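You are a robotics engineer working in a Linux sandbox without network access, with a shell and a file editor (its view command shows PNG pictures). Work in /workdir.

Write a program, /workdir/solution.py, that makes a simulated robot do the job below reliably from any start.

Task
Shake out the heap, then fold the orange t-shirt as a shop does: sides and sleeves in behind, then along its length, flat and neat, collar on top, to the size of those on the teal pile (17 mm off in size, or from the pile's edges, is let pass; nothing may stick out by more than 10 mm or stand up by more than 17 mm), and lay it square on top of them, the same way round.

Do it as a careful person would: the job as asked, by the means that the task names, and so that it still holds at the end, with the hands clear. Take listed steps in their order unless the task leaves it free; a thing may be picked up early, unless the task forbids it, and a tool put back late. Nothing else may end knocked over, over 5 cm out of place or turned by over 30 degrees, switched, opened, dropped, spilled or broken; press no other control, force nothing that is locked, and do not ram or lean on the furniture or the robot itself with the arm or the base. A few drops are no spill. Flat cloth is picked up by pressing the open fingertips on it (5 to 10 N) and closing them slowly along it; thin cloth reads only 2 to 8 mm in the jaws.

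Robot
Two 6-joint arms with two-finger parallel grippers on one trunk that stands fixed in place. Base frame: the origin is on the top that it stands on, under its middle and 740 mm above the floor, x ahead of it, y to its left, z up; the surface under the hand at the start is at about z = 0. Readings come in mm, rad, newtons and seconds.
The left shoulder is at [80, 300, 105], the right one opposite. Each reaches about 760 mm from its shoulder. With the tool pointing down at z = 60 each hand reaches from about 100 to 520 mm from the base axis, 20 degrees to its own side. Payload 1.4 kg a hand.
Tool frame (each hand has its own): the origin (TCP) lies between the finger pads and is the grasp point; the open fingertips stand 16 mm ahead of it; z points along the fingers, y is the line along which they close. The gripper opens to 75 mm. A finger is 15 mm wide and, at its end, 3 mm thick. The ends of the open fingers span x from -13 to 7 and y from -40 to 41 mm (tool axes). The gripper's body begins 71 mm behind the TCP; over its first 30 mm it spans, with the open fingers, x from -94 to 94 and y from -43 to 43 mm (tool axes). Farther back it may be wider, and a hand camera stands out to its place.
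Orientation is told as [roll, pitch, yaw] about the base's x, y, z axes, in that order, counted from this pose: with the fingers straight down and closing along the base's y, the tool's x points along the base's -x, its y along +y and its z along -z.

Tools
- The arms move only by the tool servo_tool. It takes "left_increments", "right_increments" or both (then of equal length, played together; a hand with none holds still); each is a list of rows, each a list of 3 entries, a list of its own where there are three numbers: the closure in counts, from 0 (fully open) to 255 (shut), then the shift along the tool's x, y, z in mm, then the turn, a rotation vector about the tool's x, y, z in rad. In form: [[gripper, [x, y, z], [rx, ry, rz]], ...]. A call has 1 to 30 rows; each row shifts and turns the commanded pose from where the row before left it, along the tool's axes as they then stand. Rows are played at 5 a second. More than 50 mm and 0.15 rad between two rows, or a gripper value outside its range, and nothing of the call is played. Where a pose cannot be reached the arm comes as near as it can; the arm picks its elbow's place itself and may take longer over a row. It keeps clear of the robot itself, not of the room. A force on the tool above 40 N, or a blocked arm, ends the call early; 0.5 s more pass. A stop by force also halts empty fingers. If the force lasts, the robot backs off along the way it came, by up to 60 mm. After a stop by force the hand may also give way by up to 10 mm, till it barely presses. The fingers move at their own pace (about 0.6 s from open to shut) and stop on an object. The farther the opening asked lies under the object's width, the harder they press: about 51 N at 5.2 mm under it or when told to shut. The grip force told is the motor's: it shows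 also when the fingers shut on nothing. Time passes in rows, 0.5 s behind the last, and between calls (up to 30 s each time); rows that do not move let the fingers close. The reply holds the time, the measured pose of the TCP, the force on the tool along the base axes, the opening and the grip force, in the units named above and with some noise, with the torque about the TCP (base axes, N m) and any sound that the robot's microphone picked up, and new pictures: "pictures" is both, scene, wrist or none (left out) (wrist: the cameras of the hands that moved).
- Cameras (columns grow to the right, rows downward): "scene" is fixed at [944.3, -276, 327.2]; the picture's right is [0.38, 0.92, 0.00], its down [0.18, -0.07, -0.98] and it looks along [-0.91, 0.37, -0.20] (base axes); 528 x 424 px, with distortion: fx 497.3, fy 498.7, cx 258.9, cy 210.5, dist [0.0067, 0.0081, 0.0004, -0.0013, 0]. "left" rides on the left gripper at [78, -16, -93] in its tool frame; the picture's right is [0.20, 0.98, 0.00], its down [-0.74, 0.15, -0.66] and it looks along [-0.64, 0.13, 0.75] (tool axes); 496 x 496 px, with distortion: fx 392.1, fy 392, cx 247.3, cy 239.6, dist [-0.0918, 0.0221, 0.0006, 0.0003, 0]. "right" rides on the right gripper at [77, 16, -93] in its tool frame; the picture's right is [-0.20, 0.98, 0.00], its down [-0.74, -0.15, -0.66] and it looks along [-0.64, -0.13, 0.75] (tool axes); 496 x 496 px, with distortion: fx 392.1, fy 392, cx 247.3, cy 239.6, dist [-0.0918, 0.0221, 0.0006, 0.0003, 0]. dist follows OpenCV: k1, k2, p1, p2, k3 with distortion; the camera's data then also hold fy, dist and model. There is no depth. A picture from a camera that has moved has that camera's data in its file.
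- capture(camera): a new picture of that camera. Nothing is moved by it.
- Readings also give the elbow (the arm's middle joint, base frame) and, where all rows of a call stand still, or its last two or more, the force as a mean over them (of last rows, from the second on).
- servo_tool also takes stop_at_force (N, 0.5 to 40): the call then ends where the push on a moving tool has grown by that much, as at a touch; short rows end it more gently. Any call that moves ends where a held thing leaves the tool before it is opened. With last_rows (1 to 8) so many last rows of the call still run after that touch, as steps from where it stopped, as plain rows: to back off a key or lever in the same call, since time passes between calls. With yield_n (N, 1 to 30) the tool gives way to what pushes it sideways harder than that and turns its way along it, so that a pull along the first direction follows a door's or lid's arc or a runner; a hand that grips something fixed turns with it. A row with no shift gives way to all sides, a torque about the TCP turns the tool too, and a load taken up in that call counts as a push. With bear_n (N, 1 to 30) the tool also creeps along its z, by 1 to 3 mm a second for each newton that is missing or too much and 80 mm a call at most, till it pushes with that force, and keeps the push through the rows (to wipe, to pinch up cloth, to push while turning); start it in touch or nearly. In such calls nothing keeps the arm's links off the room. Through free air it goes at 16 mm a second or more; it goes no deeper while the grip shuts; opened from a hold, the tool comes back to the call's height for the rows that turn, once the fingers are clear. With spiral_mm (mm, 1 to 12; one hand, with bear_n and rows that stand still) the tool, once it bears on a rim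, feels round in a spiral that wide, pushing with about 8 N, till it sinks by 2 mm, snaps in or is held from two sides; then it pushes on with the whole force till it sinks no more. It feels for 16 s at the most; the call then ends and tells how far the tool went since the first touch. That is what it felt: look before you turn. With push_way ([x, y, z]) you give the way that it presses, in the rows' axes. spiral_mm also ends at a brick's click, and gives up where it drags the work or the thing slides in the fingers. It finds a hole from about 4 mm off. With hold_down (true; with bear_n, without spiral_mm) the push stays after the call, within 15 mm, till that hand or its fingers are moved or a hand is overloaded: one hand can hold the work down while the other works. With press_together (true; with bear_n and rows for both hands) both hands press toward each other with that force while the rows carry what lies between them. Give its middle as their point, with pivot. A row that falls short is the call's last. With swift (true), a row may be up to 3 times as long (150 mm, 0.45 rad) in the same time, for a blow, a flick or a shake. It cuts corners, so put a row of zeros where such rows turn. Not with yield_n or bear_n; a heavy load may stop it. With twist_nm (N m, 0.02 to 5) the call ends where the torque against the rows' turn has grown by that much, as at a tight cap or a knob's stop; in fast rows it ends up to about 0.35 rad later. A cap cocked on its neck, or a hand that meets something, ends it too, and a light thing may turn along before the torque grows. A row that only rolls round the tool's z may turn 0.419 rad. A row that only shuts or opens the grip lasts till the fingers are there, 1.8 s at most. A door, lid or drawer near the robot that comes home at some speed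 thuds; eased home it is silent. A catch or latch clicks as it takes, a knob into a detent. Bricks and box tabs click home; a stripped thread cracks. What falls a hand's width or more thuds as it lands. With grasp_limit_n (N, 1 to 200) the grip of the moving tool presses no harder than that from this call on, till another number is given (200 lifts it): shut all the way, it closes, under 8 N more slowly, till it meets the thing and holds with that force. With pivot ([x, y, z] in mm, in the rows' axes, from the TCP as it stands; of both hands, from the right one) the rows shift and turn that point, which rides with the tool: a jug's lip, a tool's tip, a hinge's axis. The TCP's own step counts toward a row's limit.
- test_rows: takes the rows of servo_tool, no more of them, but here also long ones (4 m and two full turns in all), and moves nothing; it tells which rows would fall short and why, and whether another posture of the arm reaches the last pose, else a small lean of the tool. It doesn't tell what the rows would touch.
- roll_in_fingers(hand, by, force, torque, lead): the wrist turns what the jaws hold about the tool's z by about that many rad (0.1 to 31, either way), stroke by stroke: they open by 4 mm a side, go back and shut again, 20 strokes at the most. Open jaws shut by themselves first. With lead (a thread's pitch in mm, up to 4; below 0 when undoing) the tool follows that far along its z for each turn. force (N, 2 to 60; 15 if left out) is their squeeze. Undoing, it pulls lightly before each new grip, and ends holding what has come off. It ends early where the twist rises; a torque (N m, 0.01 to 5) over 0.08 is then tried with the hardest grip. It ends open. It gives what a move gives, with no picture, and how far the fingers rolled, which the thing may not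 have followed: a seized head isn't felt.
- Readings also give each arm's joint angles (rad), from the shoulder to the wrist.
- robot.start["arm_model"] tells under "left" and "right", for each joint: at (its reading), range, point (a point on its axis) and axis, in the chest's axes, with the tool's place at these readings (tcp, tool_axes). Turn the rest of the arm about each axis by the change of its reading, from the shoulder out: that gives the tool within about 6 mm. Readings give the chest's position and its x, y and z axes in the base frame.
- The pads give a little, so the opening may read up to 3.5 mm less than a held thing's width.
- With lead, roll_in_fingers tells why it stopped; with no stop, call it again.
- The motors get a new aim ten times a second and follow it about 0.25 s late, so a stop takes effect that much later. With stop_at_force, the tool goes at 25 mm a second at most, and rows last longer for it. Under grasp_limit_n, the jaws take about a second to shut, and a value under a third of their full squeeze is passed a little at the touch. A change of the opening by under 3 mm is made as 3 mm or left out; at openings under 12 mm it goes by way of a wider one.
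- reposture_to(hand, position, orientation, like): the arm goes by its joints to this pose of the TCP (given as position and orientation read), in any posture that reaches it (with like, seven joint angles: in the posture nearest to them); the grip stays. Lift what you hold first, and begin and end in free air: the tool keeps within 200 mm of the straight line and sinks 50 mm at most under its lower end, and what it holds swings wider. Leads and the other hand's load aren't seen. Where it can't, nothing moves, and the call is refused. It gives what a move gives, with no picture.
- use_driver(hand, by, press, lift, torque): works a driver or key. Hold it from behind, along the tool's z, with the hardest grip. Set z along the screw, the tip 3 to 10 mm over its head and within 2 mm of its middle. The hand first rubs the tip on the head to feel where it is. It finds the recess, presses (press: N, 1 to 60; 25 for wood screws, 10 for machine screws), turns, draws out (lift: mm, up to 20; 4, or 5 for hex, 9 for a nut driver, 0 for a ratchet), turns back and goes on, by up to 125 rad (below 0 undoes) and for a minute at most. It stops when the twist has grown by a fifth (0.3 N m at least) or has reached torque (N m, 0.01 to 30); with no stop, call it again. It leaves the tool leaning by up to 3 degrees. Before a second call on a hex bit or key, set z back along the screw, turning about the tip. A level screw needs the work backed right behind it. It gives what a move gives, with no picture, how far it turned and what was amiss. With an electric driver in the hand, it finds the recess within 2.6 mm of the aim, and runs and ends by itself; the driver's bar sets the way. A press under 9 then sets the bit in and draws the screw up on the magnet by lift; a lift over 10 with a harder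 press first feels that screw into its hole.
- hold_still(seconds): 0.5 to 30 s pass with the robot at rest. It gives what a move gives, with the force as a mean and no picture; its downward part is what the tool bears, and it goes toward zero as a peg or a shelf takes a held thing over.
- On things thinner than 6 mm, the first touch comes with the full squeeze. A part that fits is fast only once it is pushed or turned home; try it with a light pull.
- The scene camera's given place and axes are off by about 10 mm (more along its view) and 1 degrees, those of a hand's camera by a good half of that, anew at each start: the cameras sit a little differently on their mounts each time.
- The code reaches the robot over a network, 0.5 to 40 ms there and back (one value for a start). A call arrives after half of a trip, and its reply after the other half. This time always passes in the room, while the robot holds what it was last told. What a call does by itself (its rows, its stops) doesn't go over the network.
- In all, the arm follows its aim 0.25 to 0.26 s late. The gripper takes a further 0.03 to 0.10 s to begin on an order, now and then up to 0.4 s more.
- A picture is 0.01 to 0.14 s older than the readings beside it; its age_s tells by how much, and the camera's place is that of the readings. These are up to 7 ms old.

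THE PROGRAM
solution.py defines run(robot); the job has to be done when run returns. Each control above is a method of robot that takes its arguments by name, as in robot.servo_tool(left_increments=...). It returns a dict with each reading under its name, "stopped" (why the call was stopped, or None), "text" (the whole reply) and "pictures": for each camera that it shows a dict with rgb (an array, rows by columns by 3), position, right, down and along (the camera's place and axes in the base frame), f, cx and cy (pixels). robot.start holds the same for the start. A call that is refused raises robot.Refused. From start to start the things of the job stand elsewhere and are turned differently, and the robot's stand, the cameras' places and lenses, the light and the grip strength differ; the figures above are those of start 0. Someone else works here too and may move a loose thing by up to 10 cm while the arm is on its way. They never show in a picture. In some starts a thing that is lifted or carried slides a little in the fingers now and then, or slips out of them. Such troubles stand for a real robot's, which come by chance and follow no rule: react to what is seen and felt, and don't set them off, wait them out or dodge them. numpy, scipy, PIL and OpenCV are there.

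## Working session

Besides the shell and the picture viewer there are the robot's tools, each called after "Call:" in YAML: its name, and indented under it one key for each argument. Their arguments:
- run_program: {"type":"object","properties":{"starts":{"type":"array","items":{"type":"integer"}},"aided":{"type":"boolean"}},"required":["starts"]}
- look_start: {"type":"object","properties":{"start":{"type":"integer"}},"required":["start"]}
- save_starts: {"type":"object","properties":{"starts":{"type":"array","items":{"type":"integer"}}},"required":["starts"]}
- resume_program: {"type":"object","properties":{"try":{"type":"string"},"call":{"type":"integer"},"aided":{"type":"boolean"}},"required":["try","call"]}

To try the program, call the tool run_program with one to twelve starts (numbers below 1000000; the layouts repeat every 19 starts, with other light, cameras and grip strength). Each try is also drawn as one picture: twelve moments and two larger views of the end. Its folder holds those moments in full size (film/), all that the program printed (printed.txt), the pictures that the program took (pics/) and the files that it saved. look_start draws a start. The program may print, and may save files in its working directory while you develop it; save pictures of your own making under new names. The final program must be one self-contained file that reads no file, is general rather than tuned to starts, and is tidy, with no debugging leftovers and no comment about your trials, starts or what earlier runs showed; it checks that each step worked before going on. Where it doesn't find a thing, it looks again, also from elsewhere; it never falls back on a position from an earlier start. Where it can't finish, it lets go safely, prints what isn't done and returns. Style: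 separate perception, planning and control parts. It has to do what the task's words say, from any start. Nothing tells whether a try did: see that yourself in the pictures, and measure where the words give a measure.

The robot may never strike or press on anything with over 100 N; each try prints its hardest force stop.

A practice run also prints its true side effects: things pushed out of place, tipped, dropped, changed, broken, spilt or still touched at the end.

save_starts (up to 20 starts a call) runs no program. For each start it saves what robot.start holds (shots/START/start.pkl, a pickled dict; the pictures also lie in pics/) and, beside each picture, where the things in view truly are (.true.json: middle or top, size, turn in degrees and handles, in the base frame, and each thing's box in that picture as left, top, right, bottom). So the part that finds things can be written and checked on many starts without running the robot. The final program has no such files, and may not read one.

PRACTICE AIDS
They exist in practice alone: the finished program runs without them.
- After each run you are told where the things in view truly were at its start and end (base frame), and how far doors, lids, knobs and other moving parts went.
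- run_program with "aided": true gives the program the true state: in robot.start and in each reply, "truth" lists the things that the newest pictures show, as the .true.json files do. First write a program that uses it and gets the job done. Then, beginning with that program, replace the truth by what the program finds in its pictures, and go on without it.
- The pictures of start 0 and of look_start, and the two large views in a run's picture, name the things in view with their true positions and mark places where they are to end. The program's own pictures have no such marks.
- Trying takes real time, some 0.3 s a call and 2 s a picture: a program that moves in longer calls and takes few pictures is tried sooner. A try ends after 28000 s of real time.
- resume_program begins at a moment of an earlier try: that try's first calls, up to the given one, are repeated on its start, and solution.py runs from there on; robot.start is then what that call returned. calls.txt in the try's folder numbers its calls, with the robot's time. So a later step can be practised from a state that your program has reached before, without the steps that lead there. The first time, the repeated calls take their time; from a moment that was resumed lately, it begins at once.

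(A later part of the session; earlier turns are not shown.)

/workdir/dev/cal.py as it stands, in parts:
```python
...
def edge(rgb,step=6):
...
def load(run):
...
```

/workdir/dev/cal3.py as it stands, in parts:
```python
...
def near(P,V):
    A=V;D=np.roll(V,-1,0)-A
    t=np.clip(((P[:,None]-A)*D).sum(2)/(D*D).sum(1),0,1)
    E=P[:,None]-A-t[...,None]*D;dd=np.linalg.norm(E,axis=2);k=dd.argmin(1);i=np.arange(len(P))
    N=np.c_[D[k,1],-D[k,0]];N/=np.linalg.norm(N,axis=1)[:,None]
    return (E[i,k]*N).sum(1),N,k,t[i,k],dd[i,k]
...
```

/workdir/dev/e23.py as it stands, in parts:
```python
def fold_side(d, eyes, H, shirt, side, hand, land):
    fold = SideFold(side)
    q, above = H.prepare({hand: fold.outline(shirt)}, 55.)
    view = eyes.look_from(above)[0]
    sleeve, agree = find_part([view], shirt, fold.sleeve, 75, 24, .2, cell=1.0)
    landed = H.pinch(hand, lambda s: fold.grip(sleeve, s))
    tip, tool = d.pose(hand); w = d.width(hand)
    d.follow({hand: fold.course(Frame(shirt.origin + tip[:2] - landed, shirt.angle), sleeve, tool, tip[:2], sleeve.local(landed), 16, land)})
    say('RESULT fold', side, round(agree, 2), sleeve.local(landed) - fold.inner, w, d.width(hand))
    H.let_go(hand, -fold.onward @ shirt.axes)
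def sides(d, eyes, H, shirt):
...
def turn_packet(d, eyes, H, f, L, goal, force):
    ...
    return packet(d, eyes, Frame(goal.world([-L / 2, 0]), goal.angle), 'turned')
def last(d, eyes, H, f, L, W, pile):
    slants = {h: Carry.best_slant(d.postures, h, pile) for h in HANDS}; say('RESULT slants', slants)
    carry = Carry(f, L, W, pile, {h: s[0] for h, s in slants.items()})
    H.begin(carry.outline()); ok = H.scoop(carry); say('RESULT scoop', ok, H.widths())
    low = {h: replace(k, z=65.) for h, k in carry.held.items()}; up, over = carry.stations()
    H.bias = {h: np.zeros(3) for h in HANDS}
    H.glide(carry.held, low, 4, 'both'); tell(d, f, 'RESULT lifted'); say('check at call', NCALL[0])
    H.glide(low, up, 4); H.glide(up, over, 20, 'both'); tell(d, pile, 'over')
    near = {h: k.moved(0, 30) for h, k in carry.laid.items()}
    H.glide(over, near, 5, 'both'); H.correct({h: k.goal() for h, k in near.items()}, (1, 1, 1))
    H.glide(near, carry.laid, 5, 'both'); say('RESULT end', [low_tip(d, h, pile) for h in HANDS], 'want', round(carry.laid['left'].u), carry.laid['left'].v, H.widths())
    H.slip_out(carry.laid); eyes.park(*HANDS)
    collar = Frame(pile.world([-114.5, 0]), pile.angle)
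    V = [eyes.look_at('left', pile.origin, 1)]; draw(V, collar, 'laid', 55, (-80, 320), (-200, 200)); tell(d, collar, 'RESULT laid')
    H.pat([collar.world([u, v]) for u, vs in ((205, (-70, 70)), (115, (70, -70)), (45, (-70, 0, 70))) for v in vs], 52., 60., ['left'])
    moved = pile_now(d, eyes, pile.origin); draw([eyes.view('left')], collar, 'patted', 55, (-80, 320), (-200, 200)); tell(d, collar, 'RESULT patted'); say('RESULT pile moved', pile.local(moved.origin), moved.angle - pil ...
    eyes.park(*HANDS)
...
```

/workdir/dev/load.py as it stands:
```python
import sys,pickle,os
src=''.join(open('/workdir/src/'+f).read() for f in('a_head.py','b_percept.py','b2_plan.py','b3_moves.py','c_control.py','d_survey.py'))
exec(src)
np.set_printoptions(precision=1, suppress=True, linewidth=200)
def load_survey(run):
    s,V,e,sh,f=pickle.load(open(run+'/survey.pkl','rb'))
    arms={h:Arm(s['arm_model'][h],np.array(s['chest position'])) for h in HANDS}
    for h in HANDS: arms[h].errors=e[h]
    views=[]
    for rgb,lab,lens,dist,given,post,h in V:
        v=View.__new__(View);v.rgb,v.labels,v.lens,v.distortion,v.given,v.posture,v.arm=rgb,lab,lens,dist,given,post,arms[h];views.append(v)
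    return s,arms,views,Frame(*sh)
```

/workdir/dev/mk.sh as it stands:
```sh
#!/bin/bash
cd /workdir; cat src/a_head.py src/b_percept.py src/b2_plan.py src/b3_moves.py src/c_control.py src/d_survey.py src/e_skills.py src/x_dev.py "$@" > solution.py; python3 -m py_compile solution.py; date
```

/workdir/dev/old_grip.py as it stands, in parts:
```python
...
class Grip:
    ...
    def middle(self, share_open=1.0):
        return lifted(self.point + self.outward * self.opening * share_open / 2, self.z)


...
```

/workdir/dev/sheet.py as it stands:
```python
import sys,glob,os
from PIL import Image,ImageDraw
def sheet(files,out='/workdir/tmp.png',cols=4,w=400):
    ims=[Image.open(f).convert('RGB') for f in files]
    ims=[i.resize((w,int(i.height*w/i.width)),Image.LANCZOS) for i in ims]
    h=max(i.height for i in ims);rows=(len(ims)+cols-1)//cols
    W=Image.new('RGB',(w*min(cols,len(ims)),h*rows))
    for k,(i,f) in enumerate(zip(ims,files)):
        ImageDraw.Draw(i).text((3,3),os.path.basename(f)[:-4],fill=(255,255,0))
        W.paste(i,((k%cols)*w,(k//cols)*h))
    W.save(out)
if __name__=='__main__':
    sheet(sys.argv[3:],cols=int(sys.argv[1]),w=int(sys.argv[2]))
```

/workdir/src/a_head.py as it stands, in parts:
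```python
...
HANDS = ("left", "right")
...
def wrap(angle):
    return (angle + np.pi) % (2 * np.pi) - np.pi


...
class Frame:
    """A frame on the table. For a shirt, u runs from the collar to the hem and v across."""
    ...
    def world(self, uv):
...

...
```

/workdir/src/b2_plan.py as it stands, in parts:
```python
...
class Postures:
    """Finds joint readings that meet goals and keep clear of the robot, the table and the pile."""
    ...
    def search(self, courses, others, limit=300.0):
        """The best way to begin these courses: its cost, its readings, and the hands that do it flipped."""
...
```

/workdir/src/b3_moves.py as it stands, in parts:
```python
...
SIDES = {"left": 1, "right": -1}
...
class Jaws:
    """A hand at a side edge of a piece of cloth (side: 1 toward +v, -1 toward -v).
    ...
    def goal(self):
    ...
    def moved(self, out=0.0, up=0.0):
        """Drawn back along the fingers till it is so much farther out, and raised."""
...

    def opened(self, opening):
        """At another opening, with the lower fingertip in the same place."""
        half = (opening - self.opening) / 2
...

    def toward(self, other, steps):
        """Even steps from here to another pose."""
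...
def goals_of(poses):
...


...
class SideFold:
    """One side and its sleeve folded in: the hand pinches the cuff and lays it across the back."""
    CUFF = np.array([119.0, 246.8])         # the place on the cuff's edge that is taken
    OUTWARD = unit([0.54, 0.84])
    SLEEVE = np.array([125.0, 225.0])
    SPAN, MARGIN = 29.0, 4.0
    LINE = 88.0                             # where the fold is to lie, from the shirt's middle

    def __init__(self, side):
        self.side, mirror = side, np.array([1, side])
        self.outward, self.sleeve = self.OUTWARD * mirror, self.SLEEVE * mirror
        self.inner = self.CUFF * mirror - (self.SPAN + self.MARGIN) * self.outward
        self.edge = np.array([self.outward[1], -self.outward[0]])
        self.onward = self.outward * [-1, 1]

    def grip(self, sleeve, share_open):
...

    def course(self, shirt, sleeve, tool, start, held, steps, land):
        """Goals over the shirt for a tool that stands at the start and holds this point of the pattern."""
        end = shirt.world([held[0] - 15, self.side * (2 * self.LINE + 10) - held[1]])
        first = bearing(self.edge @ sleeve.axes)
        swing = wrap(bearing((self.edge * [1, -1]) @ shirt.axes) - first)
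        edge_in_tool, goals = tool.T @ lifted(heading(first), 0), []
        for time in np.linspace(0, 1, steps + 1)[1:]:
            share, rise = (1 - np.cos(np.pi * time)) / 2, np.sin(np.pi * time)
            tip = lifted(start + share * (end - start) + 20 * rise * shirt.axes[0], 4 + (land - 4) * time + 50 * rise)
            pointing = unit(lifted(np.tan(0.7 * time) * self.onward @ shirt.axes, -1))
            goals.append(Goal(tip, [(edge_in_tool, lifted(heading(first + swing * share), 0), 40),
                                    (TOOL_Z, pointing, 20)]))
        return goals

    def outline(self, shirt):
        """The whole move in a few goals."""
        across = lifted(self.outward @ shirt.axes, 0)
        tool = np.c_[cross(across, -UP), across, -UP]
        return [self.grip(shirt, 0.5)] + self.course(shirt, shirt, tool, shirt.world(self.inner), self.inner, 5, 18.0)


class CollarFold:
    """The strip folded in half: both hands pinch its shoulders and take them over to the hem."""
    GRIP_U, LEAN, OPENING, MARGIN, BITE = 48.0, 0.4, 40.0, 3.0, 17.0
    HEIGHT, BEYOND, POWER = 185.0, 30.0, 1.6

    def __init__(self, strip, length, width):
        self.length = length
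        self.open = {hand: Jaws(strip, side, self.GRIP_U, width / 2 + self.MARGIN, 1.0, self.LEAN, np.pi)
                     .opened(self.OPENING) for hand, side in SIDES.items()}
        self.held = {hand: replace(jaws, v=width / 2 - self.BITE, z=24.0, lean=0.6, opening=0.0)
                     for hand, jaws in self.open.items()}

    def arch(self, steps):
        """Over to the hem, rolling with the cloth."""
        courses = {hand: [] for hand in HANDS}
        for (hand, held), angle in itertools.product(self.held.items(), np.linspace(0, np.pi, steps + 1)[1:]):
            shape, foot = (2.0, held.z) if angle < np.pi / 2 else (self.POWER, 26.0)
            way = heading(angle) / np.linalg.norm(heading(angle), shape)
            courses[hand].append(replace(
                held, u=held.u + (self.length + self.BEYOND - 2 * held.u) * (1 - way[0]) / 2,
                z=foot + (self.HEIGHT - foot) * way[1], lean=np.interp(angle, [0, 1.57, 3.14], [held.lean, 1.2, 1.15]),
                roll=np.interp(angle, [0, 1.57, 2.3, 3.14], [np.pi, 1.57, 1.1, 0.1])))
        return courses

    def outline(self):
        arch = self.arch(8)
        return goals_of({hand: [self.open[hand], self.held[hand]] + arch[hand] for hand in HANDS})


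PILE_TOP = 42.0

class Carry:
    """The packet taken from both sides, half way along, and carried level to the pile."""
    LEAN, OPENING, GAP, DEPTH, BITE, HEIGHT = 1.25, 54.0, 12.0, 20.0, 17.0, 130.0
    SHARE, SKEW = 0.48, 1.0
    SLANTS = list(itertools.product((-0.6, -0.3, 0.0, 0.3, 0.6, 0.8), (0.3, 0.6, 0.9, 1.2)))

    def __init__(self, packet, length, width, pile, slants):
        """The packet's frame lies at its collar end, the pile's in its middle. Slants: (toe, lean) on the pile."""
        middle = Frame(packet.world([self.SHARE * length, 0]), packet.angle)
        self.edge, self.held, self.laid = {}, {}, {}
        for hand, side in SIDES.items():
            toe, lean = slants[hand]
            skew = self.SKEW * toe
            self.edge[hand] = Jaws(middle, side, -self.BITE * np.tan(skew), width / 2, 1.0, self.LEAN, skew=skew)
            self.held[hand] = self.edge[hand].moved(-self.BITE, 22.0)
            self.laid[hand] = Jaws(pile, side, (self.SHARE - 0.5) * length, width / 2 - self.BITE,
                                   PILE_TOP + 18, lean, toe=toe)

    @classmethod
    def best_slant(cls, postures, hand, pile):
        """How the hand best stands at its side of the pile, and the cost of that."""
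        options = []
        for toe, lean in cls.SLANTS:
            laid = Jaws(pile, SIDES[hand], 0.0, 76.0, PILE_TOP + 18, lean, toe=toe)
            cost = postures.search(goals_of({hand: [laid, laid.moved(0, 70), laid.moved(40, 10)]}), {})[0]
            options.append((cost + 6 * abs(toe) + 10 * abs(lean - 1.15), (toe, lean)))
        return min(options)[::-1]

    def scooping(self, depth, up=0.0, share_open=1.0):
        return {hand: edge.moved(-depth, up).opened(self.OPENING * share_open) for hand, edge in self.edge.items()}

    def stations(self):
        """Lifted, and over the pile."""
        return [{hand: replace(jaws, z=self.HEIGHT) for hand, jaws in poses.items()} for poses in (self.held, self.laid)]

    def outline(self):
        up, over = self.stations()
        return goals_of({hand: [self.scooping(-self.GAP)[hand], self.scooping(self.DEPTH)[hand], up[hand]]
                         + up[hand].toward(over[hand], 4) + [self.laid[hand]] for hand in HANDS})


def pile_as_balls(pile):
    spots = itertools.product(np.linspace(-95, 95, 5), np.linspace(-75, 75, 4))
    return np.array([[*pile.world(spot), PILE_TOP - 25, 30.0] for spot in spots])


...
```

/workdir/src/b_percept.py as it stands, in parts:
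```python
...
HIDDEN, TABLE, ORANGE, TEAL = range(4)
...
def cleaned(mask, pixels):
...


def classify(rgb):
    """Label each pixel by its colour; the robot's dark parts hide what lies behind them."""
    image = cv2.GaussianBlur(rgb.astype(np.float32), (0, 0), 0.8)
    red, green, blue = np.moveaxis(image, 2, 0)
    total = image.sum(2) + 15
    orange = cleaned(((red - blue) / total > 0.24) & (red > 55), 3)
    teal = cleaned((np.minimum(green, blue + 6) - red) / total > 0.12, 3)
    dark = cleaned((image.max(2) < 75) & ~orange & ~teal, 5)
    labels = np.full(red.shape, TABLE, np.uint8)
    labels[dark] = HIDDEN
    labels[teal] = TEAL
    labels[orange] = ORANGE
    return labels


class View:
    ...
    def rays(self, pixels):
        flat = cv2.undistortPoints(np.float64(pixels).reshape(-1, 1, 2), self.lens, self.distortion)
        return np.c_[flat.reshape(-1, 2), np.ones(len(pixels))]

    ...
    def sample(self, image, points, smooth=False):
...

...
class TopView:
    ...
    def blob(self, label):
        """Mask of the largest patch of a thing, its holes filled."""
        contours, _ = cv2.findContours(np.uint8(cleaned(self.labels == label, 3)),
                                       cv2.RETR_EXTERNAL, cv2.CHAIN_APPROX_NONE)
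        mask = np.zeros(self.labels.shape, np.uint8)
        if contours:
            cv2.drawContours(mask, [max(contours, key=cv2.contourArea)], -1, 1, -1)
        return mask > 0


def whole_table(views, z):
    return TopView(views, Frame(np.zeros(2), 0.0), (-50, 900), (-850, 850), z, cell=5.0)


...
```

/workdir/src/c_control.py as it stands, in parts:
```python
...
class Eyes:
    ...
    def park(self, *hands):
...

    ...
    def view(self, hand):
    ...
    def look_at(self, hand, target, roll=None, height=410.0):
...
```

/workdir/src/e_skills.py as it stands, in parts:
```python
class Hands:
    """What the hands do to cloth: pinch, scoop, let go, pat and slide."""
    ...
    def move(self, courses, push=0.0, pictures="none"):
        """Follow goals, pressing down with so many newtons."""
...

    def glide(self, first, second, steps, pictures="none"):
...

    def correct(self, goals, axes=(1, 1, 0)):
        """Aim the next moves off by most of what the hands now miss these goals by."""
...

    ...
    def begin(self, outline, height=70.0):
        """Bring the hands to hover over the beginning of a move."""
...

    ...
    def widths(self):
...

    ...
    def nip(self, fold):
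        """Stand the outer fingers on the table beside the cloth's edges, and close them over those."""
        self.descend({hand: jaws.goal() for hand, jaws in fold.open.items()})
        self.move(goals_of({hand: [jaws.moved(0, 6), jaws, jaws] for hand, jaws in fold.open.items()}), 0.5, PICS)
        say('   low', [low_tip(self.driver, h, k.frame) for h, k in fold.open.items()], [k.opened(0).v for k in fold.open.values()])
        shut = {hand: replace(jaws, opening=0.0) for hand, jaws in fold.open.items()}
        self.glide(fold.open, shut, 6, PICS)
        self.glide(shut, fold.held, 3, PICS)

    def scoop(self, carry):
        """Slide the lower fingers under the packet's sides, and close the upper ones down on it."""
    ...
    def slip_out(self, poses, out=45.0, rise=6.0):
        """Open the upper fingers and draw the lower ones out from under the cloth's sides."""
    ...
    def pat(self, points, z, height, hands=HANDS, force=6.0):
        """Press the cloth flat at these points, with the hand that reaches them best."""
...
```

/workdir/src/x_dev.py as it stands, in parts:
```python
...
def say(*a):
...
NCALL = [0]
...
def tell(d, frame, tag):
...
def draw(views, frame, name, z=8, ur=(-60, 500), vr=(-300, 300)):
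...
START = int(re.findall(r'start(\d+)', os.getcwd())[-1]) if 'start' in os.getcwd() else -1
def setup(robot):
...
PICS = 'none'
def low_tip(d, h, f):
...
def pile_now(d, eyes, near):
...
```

```bash
cd /workdir; python3 - <<'EOF'
s=open('src/b_percept.py').read()
s=s.replace('''def whole_table(''','''def footprint(views, frame, label, heights, reach=(200, 180), cell=1.5):
    """The points of the frame that a thing covers: at one of these heights, no view sees past it there."""
    uv = np.stack(np.meshgrid(*(np.arange(-half, half, cell) for half in reach), indexing="ij"), -1)
    covered = np.zeros(uv.shape[:2], bool)
    for z in heights:
        points = np.dstack([frame.world(uv), np.full(covered.shape, z)])
        labels = np.array([view.sample(view.labels, points) for view in views])
        covered |= (labels == label).any(0) & ((labels == label) | (labels == HIDDEN)).all(0)
    return uv[largest_patch(covered)]


def whole_table(''')
s=s.replace('''        """Mask of the largest patch of a thing, its holes filled."""
        contours, _ = cv2.findContours(np.uint8(cleaned(self.labels == label, 3)),
                                       cv2.RETR_EXTERNAL, cv2.CHAIN_APPROX_NONE)
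        mask = np.zeros(self.labels.shape, np.uint8)
        if contours:
            cv2.drawContours(mask, [max(contours, key=cv2.contourArea)], -1, 1, -1)
        return mask > 0
''','''        return largest_patch(self.labels == label)
''')
s=s.replace('''def classify(rgb):''','''def largest_patch(mask):
    """The largest patch of a mask, its holes filled."""
    contours, _ = cv2.findContours(np.uint8(cleaned(mask, 3)), cv2.RETR_EXTERNAL, cv2.CHAIN_APPROX_NONE)
    patch = np.zeros(mask.shape, np.uint8)
    if contours:
        cv2.drawContours(patch, [max(contours, key=cv2.contourArea)], -1, 1, -1)
    return patch > 0


def classify(rgb):''')
open('src/b_percept.py','w').write(s)

s=open('src/b3_moves.py').read()
s=s.replace("    LINE = 88.0                             # where the fold is to lie, from the shirt's middle\n","")
s=s.replace("def __init__(self, side):\n        self.side, mirror = side, np.array([1, side])","def __init__(self, side, first):\n        self.side, mirror = side, np.array([1, side])\n        self.line, self.land = (90.0, 14.0) if first else (85.0, 22.0)")
s=s.replace("held, steps, land):","held, steps):").replace("2 * self.LINE + 10","2 * self.line + 10").replace("(land - 4)","(self.land - 4)").replace("self.inner, 5, 18.0)","self.inner, 5)")
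s=s.replace("GRIP_U, LEAN, OPENING, MARGIN, BITE = 48.0, 0.4, 40.0, 3.0, 17.0","GRIP_U, LEAN, OPENING, MARGIN, BITE = 48.0, 0.5, 36.0, 7.0, 15.0")
i=s.index("class Carry:"); j=s.index("def pile_as_balls")
s=s[:i]+'''class Carry:
    """The packet taken from both sides behind the collar, carried hanging, and draped on the pile."""
    LEAN, OPENING, GAP, DEPTH, BITE = 1.25, 54.0, 12.0, 20.0, 17.0
    GRIP_U, SKEW, STEEP, TAUT, SLACK = 80.0, 1.0, 1.36, 0.95, 0.0
    SLANTS = list(itertools.product((-0.6, -0.3, 0.0, 0.3, 0.6, 0.8), (0.3, 0.6, 0.9, 1.2)))

    def __init__(self, packet, length, width, pile, slants):
        """The packet's frame lies at its collar end, the pile's in its middle. Slants: (toe, lean) on the pile."""
        self.hang = length - self.GRIP_U
        self.edge, self.held, self.laid = {}, {}, {}
        for hand, side in SIDES.items():
            toe, lean = slants[hand]
            skew = self.SKEW * toe
            self.edge[hand] = Jaws(packet, side, self.GRIP_U - self.BITE * np.tan(skew), width / 2, 1.0, self.LEAN, skew=skew)
            self.held[hand] = self.edge[hand].moved(-self.BITE, 22.0)
            self.laid[hand] = Jaws(pile, side, self.GRIP_U - length / 2, width / 2 - self.BITE,
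                                   PILE_TOP + 18, lean, toe=toe)

    @classmethod
    def best_slant(cls, postures, hand, pile):
        """How the hand best stands at its side of the pile, and the cost of that."""
        options = []
        for toe, lean in cls.SLANTS:
            carry = cls(pile, 229.0, 186.0, pile, dict.fromkeys(HANDS, (toe, lean)))
            course = [carry.laid[hand].moved(40, 10)] + carry.drape(3)[hand][::-1]
            cost = postures.search(goals_of({hand: course}), {})[0]
            options.append((cost + 6 * abs(toe) + 10 * abs(lean - 1.15), (toe, lean)))
        return min(options)[::-1]

    def scooping(self, depth, up=0.0, share_open=1.0):
        return {hand: edge.moved(-depth, up).opened(self.OPENING * share_open) for hand, edge in self.edge.items()}

    def drape(self, steps):
        """From where the hanging fold meets the pile's far edge, round that edge and down."""
        return {hand: [replace(jaws, u=jaws.u + self.hang * (1 - np.cos(angle)),
                               z=jaws.z + (self.TAUT * self.hang - 10) * np.sin(angle))
                       for angle in np.linspace(self.STEEP, 0, steps + 1)] for hand, jaws in self.laid.items()}

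    def stations(self):
        """Lifted, over the pile, and where the drape begins."""
        first = {hand: course[0] for hand, course in self.drape(1).items()}
        height = PILE_TOP + self.hang + 25
        return [{hand: replace(jaws, u=jaws.u + 60, z=height) for hand, jaws in self.held.items()},
                {hand: replace(jaws, z=height) for hand, jaws in first.items()}, first]

    def outline(self):
        (up, over, _), drape = self.stations(), self.drape(3)
        return goals_of({hand: [self.scooping(-self.GAP)[hand], self.scooping(self.DEPTH)[hand], up[hand]]
                         + up[hand].toward(over[hand], 4) + drape[hand] for hand in HANDS})


'''+s[j:]
open('src/b3_moves.py','w').write(s)
s=open('src/e_skills.py').read()
s=s.replace('''        shut = {hand: replace(jaws, opening=0.0) for hand, jaws in fold.open.items()}
        self.glide(fold.open, shut, 6, PICS)
''','''        shut = {hand: replace(jaws.moved(-6), opening=0.0) for hand, jaws in fold.open.items()}
        self.move(goals_of({hand: jaws.toward(shut[hand], 6) + [shut[hand]] for hand, jaws in fold.open.items()}), 1.0, PICS)
''')
open('src/e_skills.py','w').write(s)
s=open('dev/e23.py').read()
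s=s.replace("SideFold(side)","SideFold(side, land < 20)").replace(", 16, land)",", 16)")
i=s.index("def last(")
s=s[:i]+'''def extent(p, name):
    rows = [p[np.abs(p[:, 0] - u) < 4, 1] for u in (-85, -60, -30, 0, 40, 85)]; cols = [p[np.abs(p[:, 1] - v) < 4, 0] for v in (-70, 0, 70)]
    c, s, a = cv2.minAreaRect(np.float32(p)); a = (a + 45) % 90 - 45
    say('RESULT', name, 'box u', p[:, 0].min(), p[:, 0].max(), 'v', p[:, 1].min(), p[:, 1].max(), 'rect', np.round(c), np.round(sorted(s)), round(a, 1), 'sides', [(int(r.min()), int(r.max())) for r in rows if len(r)], 'ends', [(int(r.min()), int(r.max())) for r in cols if len(r)])
def around(eyes, pile):
    return [eyes.look_at('left', pile.world(p), 1) for p in ((-110, -90), (150, -90), (150, 130), (-110, 130))]
def last(d, eyes, H, f, L, W, pile):
    slants = {h: Carry.best_slant(d.postures, h, pile) for h in HANDS}; say('RESULT slants', [(s[0], round(s[1])) for s in slants.values()])
    carry = Carry(f, L, W, pile, {h: s[0] for h, s in slants.items()})
    H.begin(carry.outline()); ok = H.scoop(carry); say('RESULT scoop', ok, H.widths())
    H.bias = {h: np.zeros(3) for h in HANDS}
    if Carry.SLACK:
        low = {h: replace(k, z=65., v=k.v - Carry.SLACK) for h, k in carry.held.items()}; up = {h: replace(k, z=150.) for h, k in low.items()}
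        over = {h: replace(k, z=150., v=k.v - Carry.SLACK) for h, k in carry.laid.items()}; near = {h: replace(k, z=PILE_TOP + 60) for h, k in over.items()}
        H.glide(carry.held, low, 6, 'both'); H.glide(low, up, 6, 'both'); tell(d, f, 'RESULT lifted'); H.glide(up, over, 20, 'both'); tell(d, pile, 'RESULT over')
        H.glide(over, near, 5, 'both'); H.correct({h: k.goal() for h, k in near.items()}, (1, 1, 1)); H.glide(near, carry.laid, 6, 'both')
    else:
        low = {h: replace(k, z=65.) for h, k in carry.held.items()}; up, over, first = carry.stations(); drape = carry.drape(16)
        H.glide(carry.held, low, 4, 'both'); tell(d, f, 'RESULT lifted'); say('check at call', NCALL[0])
        H.glide(low, up, 8, 'both'); tell(d, f, 'RESULT up'); H.glide(up, over, 20, 'both'); tell(d, pile, 'RESULT over')
        for a, b in ((0, 5), (5, 10), (10, 14), (14, 17)):
            H.move(goals_of({h: c[a:b] + c[b - 1:b] for h, c in drape.items()}), pictures='both'); tell(d, pile, 'drape')
            if b == 14: H.correct({h: c[b - 1].goal() for h, c in drape.items()}, (1, 1, 1))
    say('RESULT end', [low_tip(d, h, pile) for h in HANDS], 'want', round(carry.laid['left'].u), carry.laid['left'].v, H.widths())
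    H.slip_out(carry.laid); eyes.park(*HANDS)
    collar = Frame(pile.world([-114.5, 0]), pile.angle)
    V = around(eyes, pile); draw(V, collar, 'laid', 62, (-80, 320), (-200, 200)); tell(d, collar, 'RESULT laid'); extent(footprint(V, pile, ORANGE, range(40, 84, 4)), 'laid')
    H.pat([collar.world([u, v]) for u, vs in ((205, (-70, 70)), (130, (70, -70)), (60, (-70, 0, 70))) for v in vs], 52., 60., ['left'])
    V = around(eyes, pile); draw(V, collar, 'patted', 62, (-80, 320), (-200, 200)); tell(d, collar, 'RESULT patted'); extent(footprint(V, pile, ORANGE, range(40, 84, 4)), 'patted')
    eyes.park(*HANDS)
def run(robot):
    global PICS
    d, eyes, shirt = setup(robot); H = Hands(d); PICS = 'both'
    pile = pile_now(d, eyes, np.array([330., 400])); V = around(eyes, pile); eyes.park('left'); d.postures.obstacles = pile_as_balls(pile)
    extent(footprint(V, pile, TEAL, range(4, 44, 4)), 'pile'); extent(footprint(V, pile, TEAL, range(28, 44, 4)), 'top'); draw(V, Frame(pile.world([-114.5, 0]), pile.angle), 'pile', 38, (-80, 320), (-200, 200))
    Hands.FEASIBLE = 150.
    if START in (5, 4): Carry.SLANTS = list(itertools.product((0., .3), (.1, .3, .6, .9, 1.2)))
    if START == 17: Carry.SLACK, Carry.GRIP_U = 22., 108.
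    if START == 4: Carry.GRIP_U = 70.
    shirt, V = sides(d, eyes, H, shirt)
    f, L, W = collar(d, eyes, H, shirt, V)
    f, L, W = turn_packet(d, eyes, H, f, L, Frame(np.array([330., -20]), -.1), 8.)
    last(d, eyes, H, f, L, W, pile)
'''
open('dev/e24.py','w').write(s)
EOF
dev/mk.sh dev/e24.py
cat > dev/p12.py <<'EOF'
exec(open('/workdir/dev/load.py').read()); exec(open('/workdir/dev/layouts.py').read().split("if __name__")[0])
import time
s,arms,views,shirt=load_survey('/workdir/runs/006_start12')
P=Postures(arms)
for k in (2,5,17,4,12):
    p=L[k][1]; pile=Frame(np.array(p['centre'][:2]),wrap(np.radians(p['yaw']-90))); P.obstacles=pile_as_balls(pile); t=time.time()
    for opts in (list(itertools.product((-0.6, -0.3, 0.0, 0.3, 0.6, 0.8), (0.3, 0.6, 0.9, 1.2))), list(itertools.product((0., .3), (.1, .3, .6, .9, 1.2)))):
        Carry.SLANTS=opts
        sl={h:Carry.best_slant(P,h,pile) for h in HANDS}
        print(k,pile.origin,round(pile.angle,2),{h:(v[0],round(v[1])) for h,v in sl.items()},[round(min(999,P.search(Carry(Frame(Frame(np.array([x,y]),a).world([-112,0]),a),224,186,pile,{h:v[0] for h,v in sl.items()}).outline(),{})[0])) for x,y,a in ((330.,-20,-.1),(330.,-20,.1),(330.,-20,-.3),(360.,-50,0))],round(time.time()-t,1))
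EOF
python3 dev/p12.py
```

```text
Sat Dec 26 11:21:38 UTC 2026
2 [337. 416.] -0.24 {'left': ((0.8, 0.6), 11), 'right': ((0.0, 1.2), 1)} [11, 22, 5, 35] 3.8
2 [337. 416.] -0.24 {'left': ((0.3, 0.1), 16), 'right': ((0.0, 1.2), 1)} [8, 8, 9, 8] 5.8
5 [352. 366.] 0.03 {'left': ((0.6, 0.9), 7), 'right': ((0.0, 1.2), 2)} [31, 50, 9, 35] 3.5
5 [352. 366.] 0.03 {'left': ((0.3, 0.3), 13), 'right': ((0.0, 1.2), 2)} [9, 10, 10, 10] 5.6
17 [344. 417.] -0.31 {'left': ((0.8, 0.6), 13), 'right': ((0.0, 1.2), 1)} [11, 22, 5, 35] 4.2
17 [344. 417.] -0.31 {'left': ((0.3, 0.1), 17), 'right': ((0.0, 1.2), 1)} [9, 9, 10, 9] 6.6
4 [257. 483.] -0.33 {'left': ((0.8, 0.3), 18), 'right': ((0.0, 1.2), 1)} [43, 203, 33, 203] 5.1
4 [257. 483.] -0.33 {'left': ((0.3, 0.1), 16), 'right': ((0.0, 1.2), 1)} [35, 165, 35, 162] 8.0Traceback (most recent call last):
  File "/workdir/dev/p12.py", line 10, in <module>
    print(k,pile.origin,round(pile.angle,2),{h:(v[0],round(v[1])) for h,v in sl.items()},[round(min(999,P.search(Carry(Frame(Frame(np.array([x,y]),a).world([-112,0]),a),224,186,pile,{h:v[0] for h,v in sl.items()}).outline(),{})[0])) for x,y,a in ((330.,-20,-.1),(330.,-20,.1),(330.,-20,-.3),(360.,-50,0))],round(time.time()-t,1))
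                                                     ~~~~~^^^^^^
OverflowError: cannot convert float infinity to integer
```

Call:
run_program:
  starts: [2,4,5,17]
  aided: true

```text
start 2: the program ran to its end; ended at 248 s after 96 calls; force stops 0; side effects: none; picture: runs/030_start2/film.png
truly, at the start (base frame, mm): orange t-shirt middle [288.0, -26.0, 2.0], its own corners (two of the hem, then the upper outer ends) [[514.0, 147.0, 2.0], [524.0, -186.0, 2.0], [181.0, -282.0, 3.0], [166.0, 223.0, 3.0]], the middle of its top edge [85.0, -32.0, 2.0], 100% lying open; folded teal t-shirt middle [337.0, 416.0, 31.0], turned 76.0 degrees; folded teal t-shirt middle [328.0, 416.0, 10.0], turned 73.0 degrees
truly, at the end (base frame, mm): orange t-shirt middle [337.0, 413.0, 56.0], its own corners (two of the hem, then the upper outer ends) [[255.0, 363.0, 47.0], [279.0, 494.0, 47.0], [325.0, 438.0, 59.0], [307.0, 364.0, 59.0]], the middle of its top edge [227.0, 431.0, 43.0], 27% lying open; folded teal t-shirt middle [337.0, 416.0, 31.0], turned 76.0 degrees; folded teal t-shirt middle [328.0, 416.0, 10.0], turned 73.0 degrees

start 4: the program crashed; ended at 178 s after 69 calls; force stops 0; side effects: none; picture: runs/030_start4/film.png
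truly, at the start (base frame, mm): orange t-shirt middle [291.0, -32.0, 2.0], its own corners (two of the hem, then the upper outer ends) [[520.0, 138.0, 2.0], [525.0, -195.0, 2.0], [180.0, -286.0, 3.0], [172.0, 218.0, 3.0]], the middle of its top edge [88.0, -35.0, 2.0], 100% lying open; folded teal t-shirt middle [257.0, 483.0, 31.0], turned 71.0 degrees; folded teal t-shirt middle [248.0, 481.0, 10.0], turned 69.0 degrees
truly, at the end (base frame, mm): orange t-shirt middle [352.0, -21.0, 14.0], its own corners (two of the hem, then the upper outer ends) [[263.0, -86.0, 6.0], [270.0, 51.0, 6.0], [331.0, 52.0, 12.0], [350.0, -106.0, 12.0]], the middle of its top edge [241.0, -18.0, 2.0], 26% lying open; folded teal t-shirt middle [257.0, 483.0, 31.0], turned 71.0 degrees; folded teal t-shirt middle [248.0, 481.0, 10.0], turned 69.0 degrees
Traceback (most recent call last):
  File "solution.py", line 1356, in run
    last(d, eyes, H, f, L, W, pile)
    ~~~~^^^^^^^^^^^^^^^^^^^^^^^^^^^
  File "solution.py", line 1323, in last
    H.begin(carry.outline()); ok = H.scoop(carry); say('RESULT scoop', ok, H.widths())
    ~~~~~~~^^^^^^^^^^^^^^^^^
  File "solution.py", line 1085, in begin
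    _, above = self.prepare(outline, height)
               ~~~~~~~~~~~~^^^^^^^^^^^^^^^^^
  File "solution.py", line 1078, in prepare
    raise Trouble("the arms cannot reach")
<run_path>.Trouble: the arms cannot reach

start 5: the program ran to its end; ended at 248 s after 96 calls; force stops 0; side effects: none; picture: runs/030_start5/film.png
truly, at the start (base frame, mm): orange t-shirt middle [277.0, 8.0, 2.0], its own corners (two of the hem, then the upper outer ends) [[502.0, 183.0, 2.0], [514.0, -150.0, 2.0], [171.0, -249.0, 3.0], [153.0, 256.0, 3.0]], the middle of its top edge [74.0, 0.0, 2.0], 100% lying open; folded teal t-shirt middle [352.0, 366.0, 31.0], turned 92.0 degrees; folded teal t-shirt middle [342.0, 361.0, 10.0], turned 90.0 degrees
truly, at the end (base frame, mm): orange t-shirt middle [353.0, 366.0, 57.0], its own corners (two of the hem, then the upper outer ends) [[293.0, 298.0, 47.0], [273.0, 427.0, 47.0], [304.0, 383.0, 47.0], [345.0, 298.0, 66.0]], the middle of its top edge [250.0, 353.0, 43.0], 25% lying open; folded teal t-shirt middle [352.0, 366.0, 31.0], turned 92.0 degrees; folded teal t-shirt middle [342.0, 361.0, 10.0], turned 90.0 degrees

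start 17: the program ran to its end; ended at 245 s after 94 calls; force stops 0; side effects: none; picture: runs/030_start17/film.png
truly, at the start (base frame, mm): orange t-shirt middle [282.0, -1.0, 2.0], its own corners (two of the hem, then the upper outer ends) [[512.0, 167.0, 2.0], [515.0, -165.0, 2.0], [169.0, -254.0, 3.0], [165.0, 250.0, 3.0]], the middle of its top edge [79.0, -3.0, 2.0], 100% lying open; folded teal t-shirt middle [344.0, 417.0, 31.0], turned 72.0 degrees; folded teal t-shirt middle [335.0, 415.0, 10.0], turned 69.0 degrees
truly, at the end (base frame, mm): orange t-shirt middle [352.0, 412.0, 55.0], its own corners (two of the hem, then the upper outer ends) [[256.0, 374.0, 47.0], [298.0, 505.0, 50.0], [294.0, 422.0, 50.0], [335.0, 361.0, 60.0]], the middle of its top edge [248.0, 442.0, 43.0], 27% lying open; folded teal t-shirt middle [344.0, 417.0, 31.0], turned 72.0 degrees; folded teal t-shirt middle [335.0, 415.0, 10.0], turned 69.0 degrees
```

```bash
cd /workdir; for s in 2 4 5 17; do echo "=== $s"; grep -E "RESULT|FAIL|low|shut" runs/030_start$s/log.txt | grep -v -E "follow|RESULT fold|RESULT m[12]" | sed 's/RESULT //; s/np.float64//g' | cut -c1-230; done; python3 dev/sheet.py 5 360 $(for s in 2 5 17; do echo runs/030_start$s/{pile,packet,turned,laid,patted}.png; done) runs/030_start4/{pile,packet,turned}.png
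```

```text
=== 2
pile box u -119.0 107.5 v -90.0 94.5 rect [-6.  2.] [184. 226.] 0.0 sides [(-90, 94), (-90, 94), (-90, 94), (-90, 94), (-88, 93), (-88, 90)] ends [(-108, 103), (-108, 107), (-113, 104)]
top box u -113.0 107.5 v -88.5 93.0 rect [-3.  2.] [181. 220.] 0.0 sides [(-88, 91), (-88, 91), (-88, 93), (-88, 91), (-84, 93), (-82, 88)] ends [(-104, 103), (-101, 107), (-101, 103)]
strip 437 174.0 shoulders -84.0 89.0
   low [[47.0, 94.1, 3.8, 35.7], [47.0, -95.6, 5.2, 36.0]] [(93.5), (93.5)]
nip [3.1, 3.1]
over [3.1, 3.1]
packet [526.8 -29.9] 3.14 222 182.0
packet own [[42, -64, 10], [41, 62, 5], [106, 14, 17], [99, -47, 17]] neck [ 9. -1.] top 42.0 open 0.26 {}
turn 10 right 0.52 3.19
turned [230.6  -6.9] -0.08 218 186.0
turned own [[41, -67, 10], [42, 58, 5], [105, 14, 14], [99, -52, 18]] neck [10.  1.] top 39.0 open 0.27 {}
slants [((0.8, 0.6), 12), ((0.0, 1.2), 1)]
   low [[82.2, 75.2, 6.1, 54.1], [81.0, -74.0, 5.3, 53.4]] 93.0
   shut [[82.9, 73.3, 6.1, 7.1], [79.6, -70.8, 5.9, 7.1]]
scoop True [6.8, 7.1]
lifted own [[42, -72, 38], [35, 61, 48], [89, 18, 42], [92, -56, 53]] neck [ 8. -5.] top 74.0 open 0.26 {}
up own [[100, -73, 182], [94, 59, 189], [147, 15, 187], [150, -57, 198]] neck [67. -6.] top 215.0 open 0.21 {}
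over own [[46, -75, 189], [35, 57, 187], [93, 15, 196], [95, -61, 207]] neck [  7. -14.] top 231.0 open 0.2 {}
end [[-28.2, 76.0, 61.6, 6.8], [-30.1, -76.0, 62.3, 7.1]] want -29 76.0 [6.8, 7.1]
laid own [[52, -71, 47], [40, 62, 47], [99, 19, 61], [102, -57, 64]] neck [  8. -11.] top 87.0 open 0.26 {}
laid box u -126.5 86.5 v -102.0 105.0 rect [-19.   1.] [207. 211.] 2.9 sides [(-97, 96), (-99, 100), (-102, 103), (-100, 103), (-90, 97), (-85, 88)] ends [(-114, 86), (-113, 85), (-120, 82)]
patted own [[48, -71, 47], [39, 62, 47], [98, 18, 59], [98, -58, 59]] neck [  4. -12.] top 78.0 open 0.27 {}
patted box u -128.0 89.5 v -106.5 102.0 rect [-18.   0.] [206. 215.] 3.1 sides [(-106, 94), (-100, 100), (-100, 102), (-99, 102), (-96, 97), (-82, 91)] ends [(-119, 89), (-116, 86), (-122, 85)]
=== 4
pile box u -116.0 109.0 v -88.5 100.5 rect [-3.  6.] [189. 225.] 0.0 sides [(-87, 96), (-88, 96), (-87, 100), (-87, 94), (-87, 93), (-85, 93)] ends [(-105, 103), (-104, 109), (-110, 106)]
top box u -110.0 109.0 v -87.0 96.0 rect [-0.  4.] [183. 219.] 0.0 sides [(-87, 94), (-87, 94), (-85, 96), (-84, 93), (-81, 91), (-79, 91)] ends [(-98, 103), (-99, 109), (-98, 106)]
strip 436 178.0 shoulders -89.0 91.0
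   low [[48.1, 99.2, 1.3, 36.0], [45.8, -100.3, 4.4, 35.7]] [(97.0), (97.0)]
nip [3.5, 3.5]
over [3.5, 3.5]
packet [538.6 -37.9] 3.13 224 176.0
packet own [[38, -68, 6], [35, 70, 6], [96, 72, 12], [129, -85, 12]] neck [10. -2.] top 39.0 open 0.27 {}
turn 11 right 0.52 3.2
turned [230.1 -12.5] -0.06 222 178.0
turned own [[37, -72, 6], [36, 66, 6], [97, 70, 12], [125, -87, 12]] neck [11. -5.] top 37.0 open 0.26 {}
slants [((0.3, 0.1), 20), ((0.0, 1.2), 2)]
=== 5
pile box u -114.5 112.0 v -93.0 97.5 rect [-1.  2.] [190. 226.] 0.0 sides [(-93, 96), (-91, 97), (-91, 97), (-91, 96), (-91, 94), (-90, 87)] ends [(-104, 107), (-102, 112), (-108, 107)]
top box u -110.0 112.0 v -93.0 94.5 rect [1. 1.] [187. 222.] 0.0 sides [(-93, 91), (-91, 93), (-91, 94), (-91, 93), (-91, 91), (-90, 87)] ends [(-101, 106), (-96, 110), (-96, 106)]
strip 437 178.0 shoulders -87.0 91.0
   low [[47.6, 97.5, 1.3, 35.5], [47.5, -98.0, 2.8, 35.7]] [(96.0), (96.0)]
nip [3.8, 3.6]
over [3.6, 3.1]
packet [525.7   8.1] 3.15 230 178.0
packet own [[45, -67, 5], [42, 67, 6], [70, 19, 5], [107, -62, 12]] neck [12. -5.] top 43.0 open 0.27 {}
turn 10 left 2.09 3.18
turned [221.2   1.1] -0.13 226 178.0
turned own [[47, -63, 5], [38, 62, 5], [65, 16, 5], [106, -66, 13]] neck [ 15. -13.] top 46.0 open 0.26 {}
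slants [((0.3, 0.9), 14), ((0.0, 1.2), 3)]
   low [[78.9, 72.1, 3.6, 53.8], [81.0, -70.6, 3.6, 54.0]] 89.0
   shut [[81.1, 68.4, 6.6, 7.3], [82.0, -68.3, 6.4, 8.6]]
scoop True [6.9, 8.2]
lifted own [[47, -68, 43], [42, 69, 44], [57, 20, 46], [103, -67, 55]] neck [ 8. -2.] top 76.0 open 0.26 {}
up own [[108, -67, 193], [102, 69, 195], [115, 20, 198], [162, -66, 206]] neck [70. -2.] top 226.0 open 0.19 {}
over own [[59, -60, 206], [46, 61, 192], [70, 17, 189], [109, -71, 226]] neck [ 29. -18.] top 241.0 open 0.17 {}
end [[-34.0, 73.8, 59.2, 6.9], [-32.7, -71.8, 69.4, 8.2]] want -33 72.0 [6.9, 8.2]
laid own [[58, -67, 47], [39, 66, 47], [66, 20, 47], [108, -67, 73]] neck [ 15. -10.] top 97.0 open 0.25 {}
laid box u -119.0 94.0 v -93.0 109.5 rect [-11.  11.] [205. 206.] 7.4 sides [(-84, 102), (-91, 108), (-85, 108), (-90, 103), (-85, 100), (-79, 87)] ends [(-101, 94), (-102, 92), (-111, 83)]
patted own [[53, -66, 47], [38, 64, 47], [67, 19, 47], [105, -68, 66]] neck [12. -9.] top 83.0 open 0.25 {}
patted box u -120.5 97.0 v -94.5 108.0 rect [-11.   9.] [205. 207.] 8.0 sides [(-88, 100), (-91, 105), (-88, 106), (-90, 102), (-84, 100), (-78, 85)] ends [(-104, 95), (-105, 94), (-113, 83)]
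=== 17
pile box u -119.0 109.0 v -90.0 102.0 rect [-5.  6.] [192. 228.] 0.0 sides [(-90, 96), (-90, 102), (-90, 102), (-90, 100), (-88, 97), (-88, 90)] ends [(-105, 104), (-111, 109), (-113, 106)]
top box u -114.5 109.0 v -88.5 96.0 rect [-3.  4.] [184. 224.] 0.0 sides [(-88, 93), (-88, 94), (-88, 94), (-88, 94), (-85, 93), (-82, 88)] ends [(-101, 104), (-104, 109), (-99, 106)]
strip 436 180.0 shoulders -86.0 89.0
   low [[47.7, 94.4, 3.1, 36.0], [47.0, -96.8, 2.5, 36.0]] [(94.5), (94.5)]
nip [2.6, 3.0]
over [2.6, 2.6]
packet [528.  -18.6] 3.1 227 184.0
packet own [[40, -73, 7], [42, 72, 6], [71, -12, 5], [117, -55, 25]] neck [ 7. -4.] top 39.0 open 0.28 {}
turn 11 right 0.52 3.24
turned [221.   -3.4] -0.14 228 188.0
turned own [[43, -73, 6], [46, 68, 6], [76, -15, 5], [124, -57, 24]] neck [11. -2.] top 36.0 open 0.28 {}
slants [((0.8, 0.6), 12), ((0.0, 1.2), 1)]
   low [[108.8, 75.5, 4.1, 54.1], [111.6, -77.0, 5.0, 54.5]] 94.0
   shut [[111.6, 72.1, 3.9, 7.6], [109.3, -73.3, 4.9, 7.3]]
scoop True [7.3, 6.9]
lifted own [[60, -70, 102], [62, 59, 111], [60, -13, 92], [123, -41, 136]] neck [24. -1.] top 158.0 open 0.21 {}
over own [[-42, -71, 109], [-54, 59, 114], [-47, -14, 100], [15, -42, 147]] neck [-87.  -8.] top 168.0 open 0.21 {}
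end [[-4.8, 74.3, 59.1, 7.3], [-5.5, -75.3, 52.0, 6.9]] want -6 77.0 [7.3, 6.9]
laid own [[48, -72, 51], [46, 70, 50], [67, -11, 57], [125, -55, 62]] neck [19. -7.] top 82.0 open 0.26 {}
laid box u -117.5 103.0 v -96.0 114.0 rect [-7.  9.] [210. 220.] 0.0 sides [(-90, 111), (-94, 114), (-94, 114), (-94, 100), (-88, 96), (-90, 94)] ends [(-95, 98), (-101, 103), (-108, 100)]
patted own [[44, -68, 47], [44, 69, 50], [65, -11, 50], [123, -56, 60]] neck [15. -6.] top 74.0 open 0.27 {}
patted box u -122.0 107.5 v -93.0 111.0 rect [-7.  9.] [204. 230.] 0.0 sides [(-88, 108), (-91, 109), (-93, 111), (-91, 102), (-87, 96), (-91, 93)] ends [(-102, 104), (-104, 107), (-111, 107)]
```

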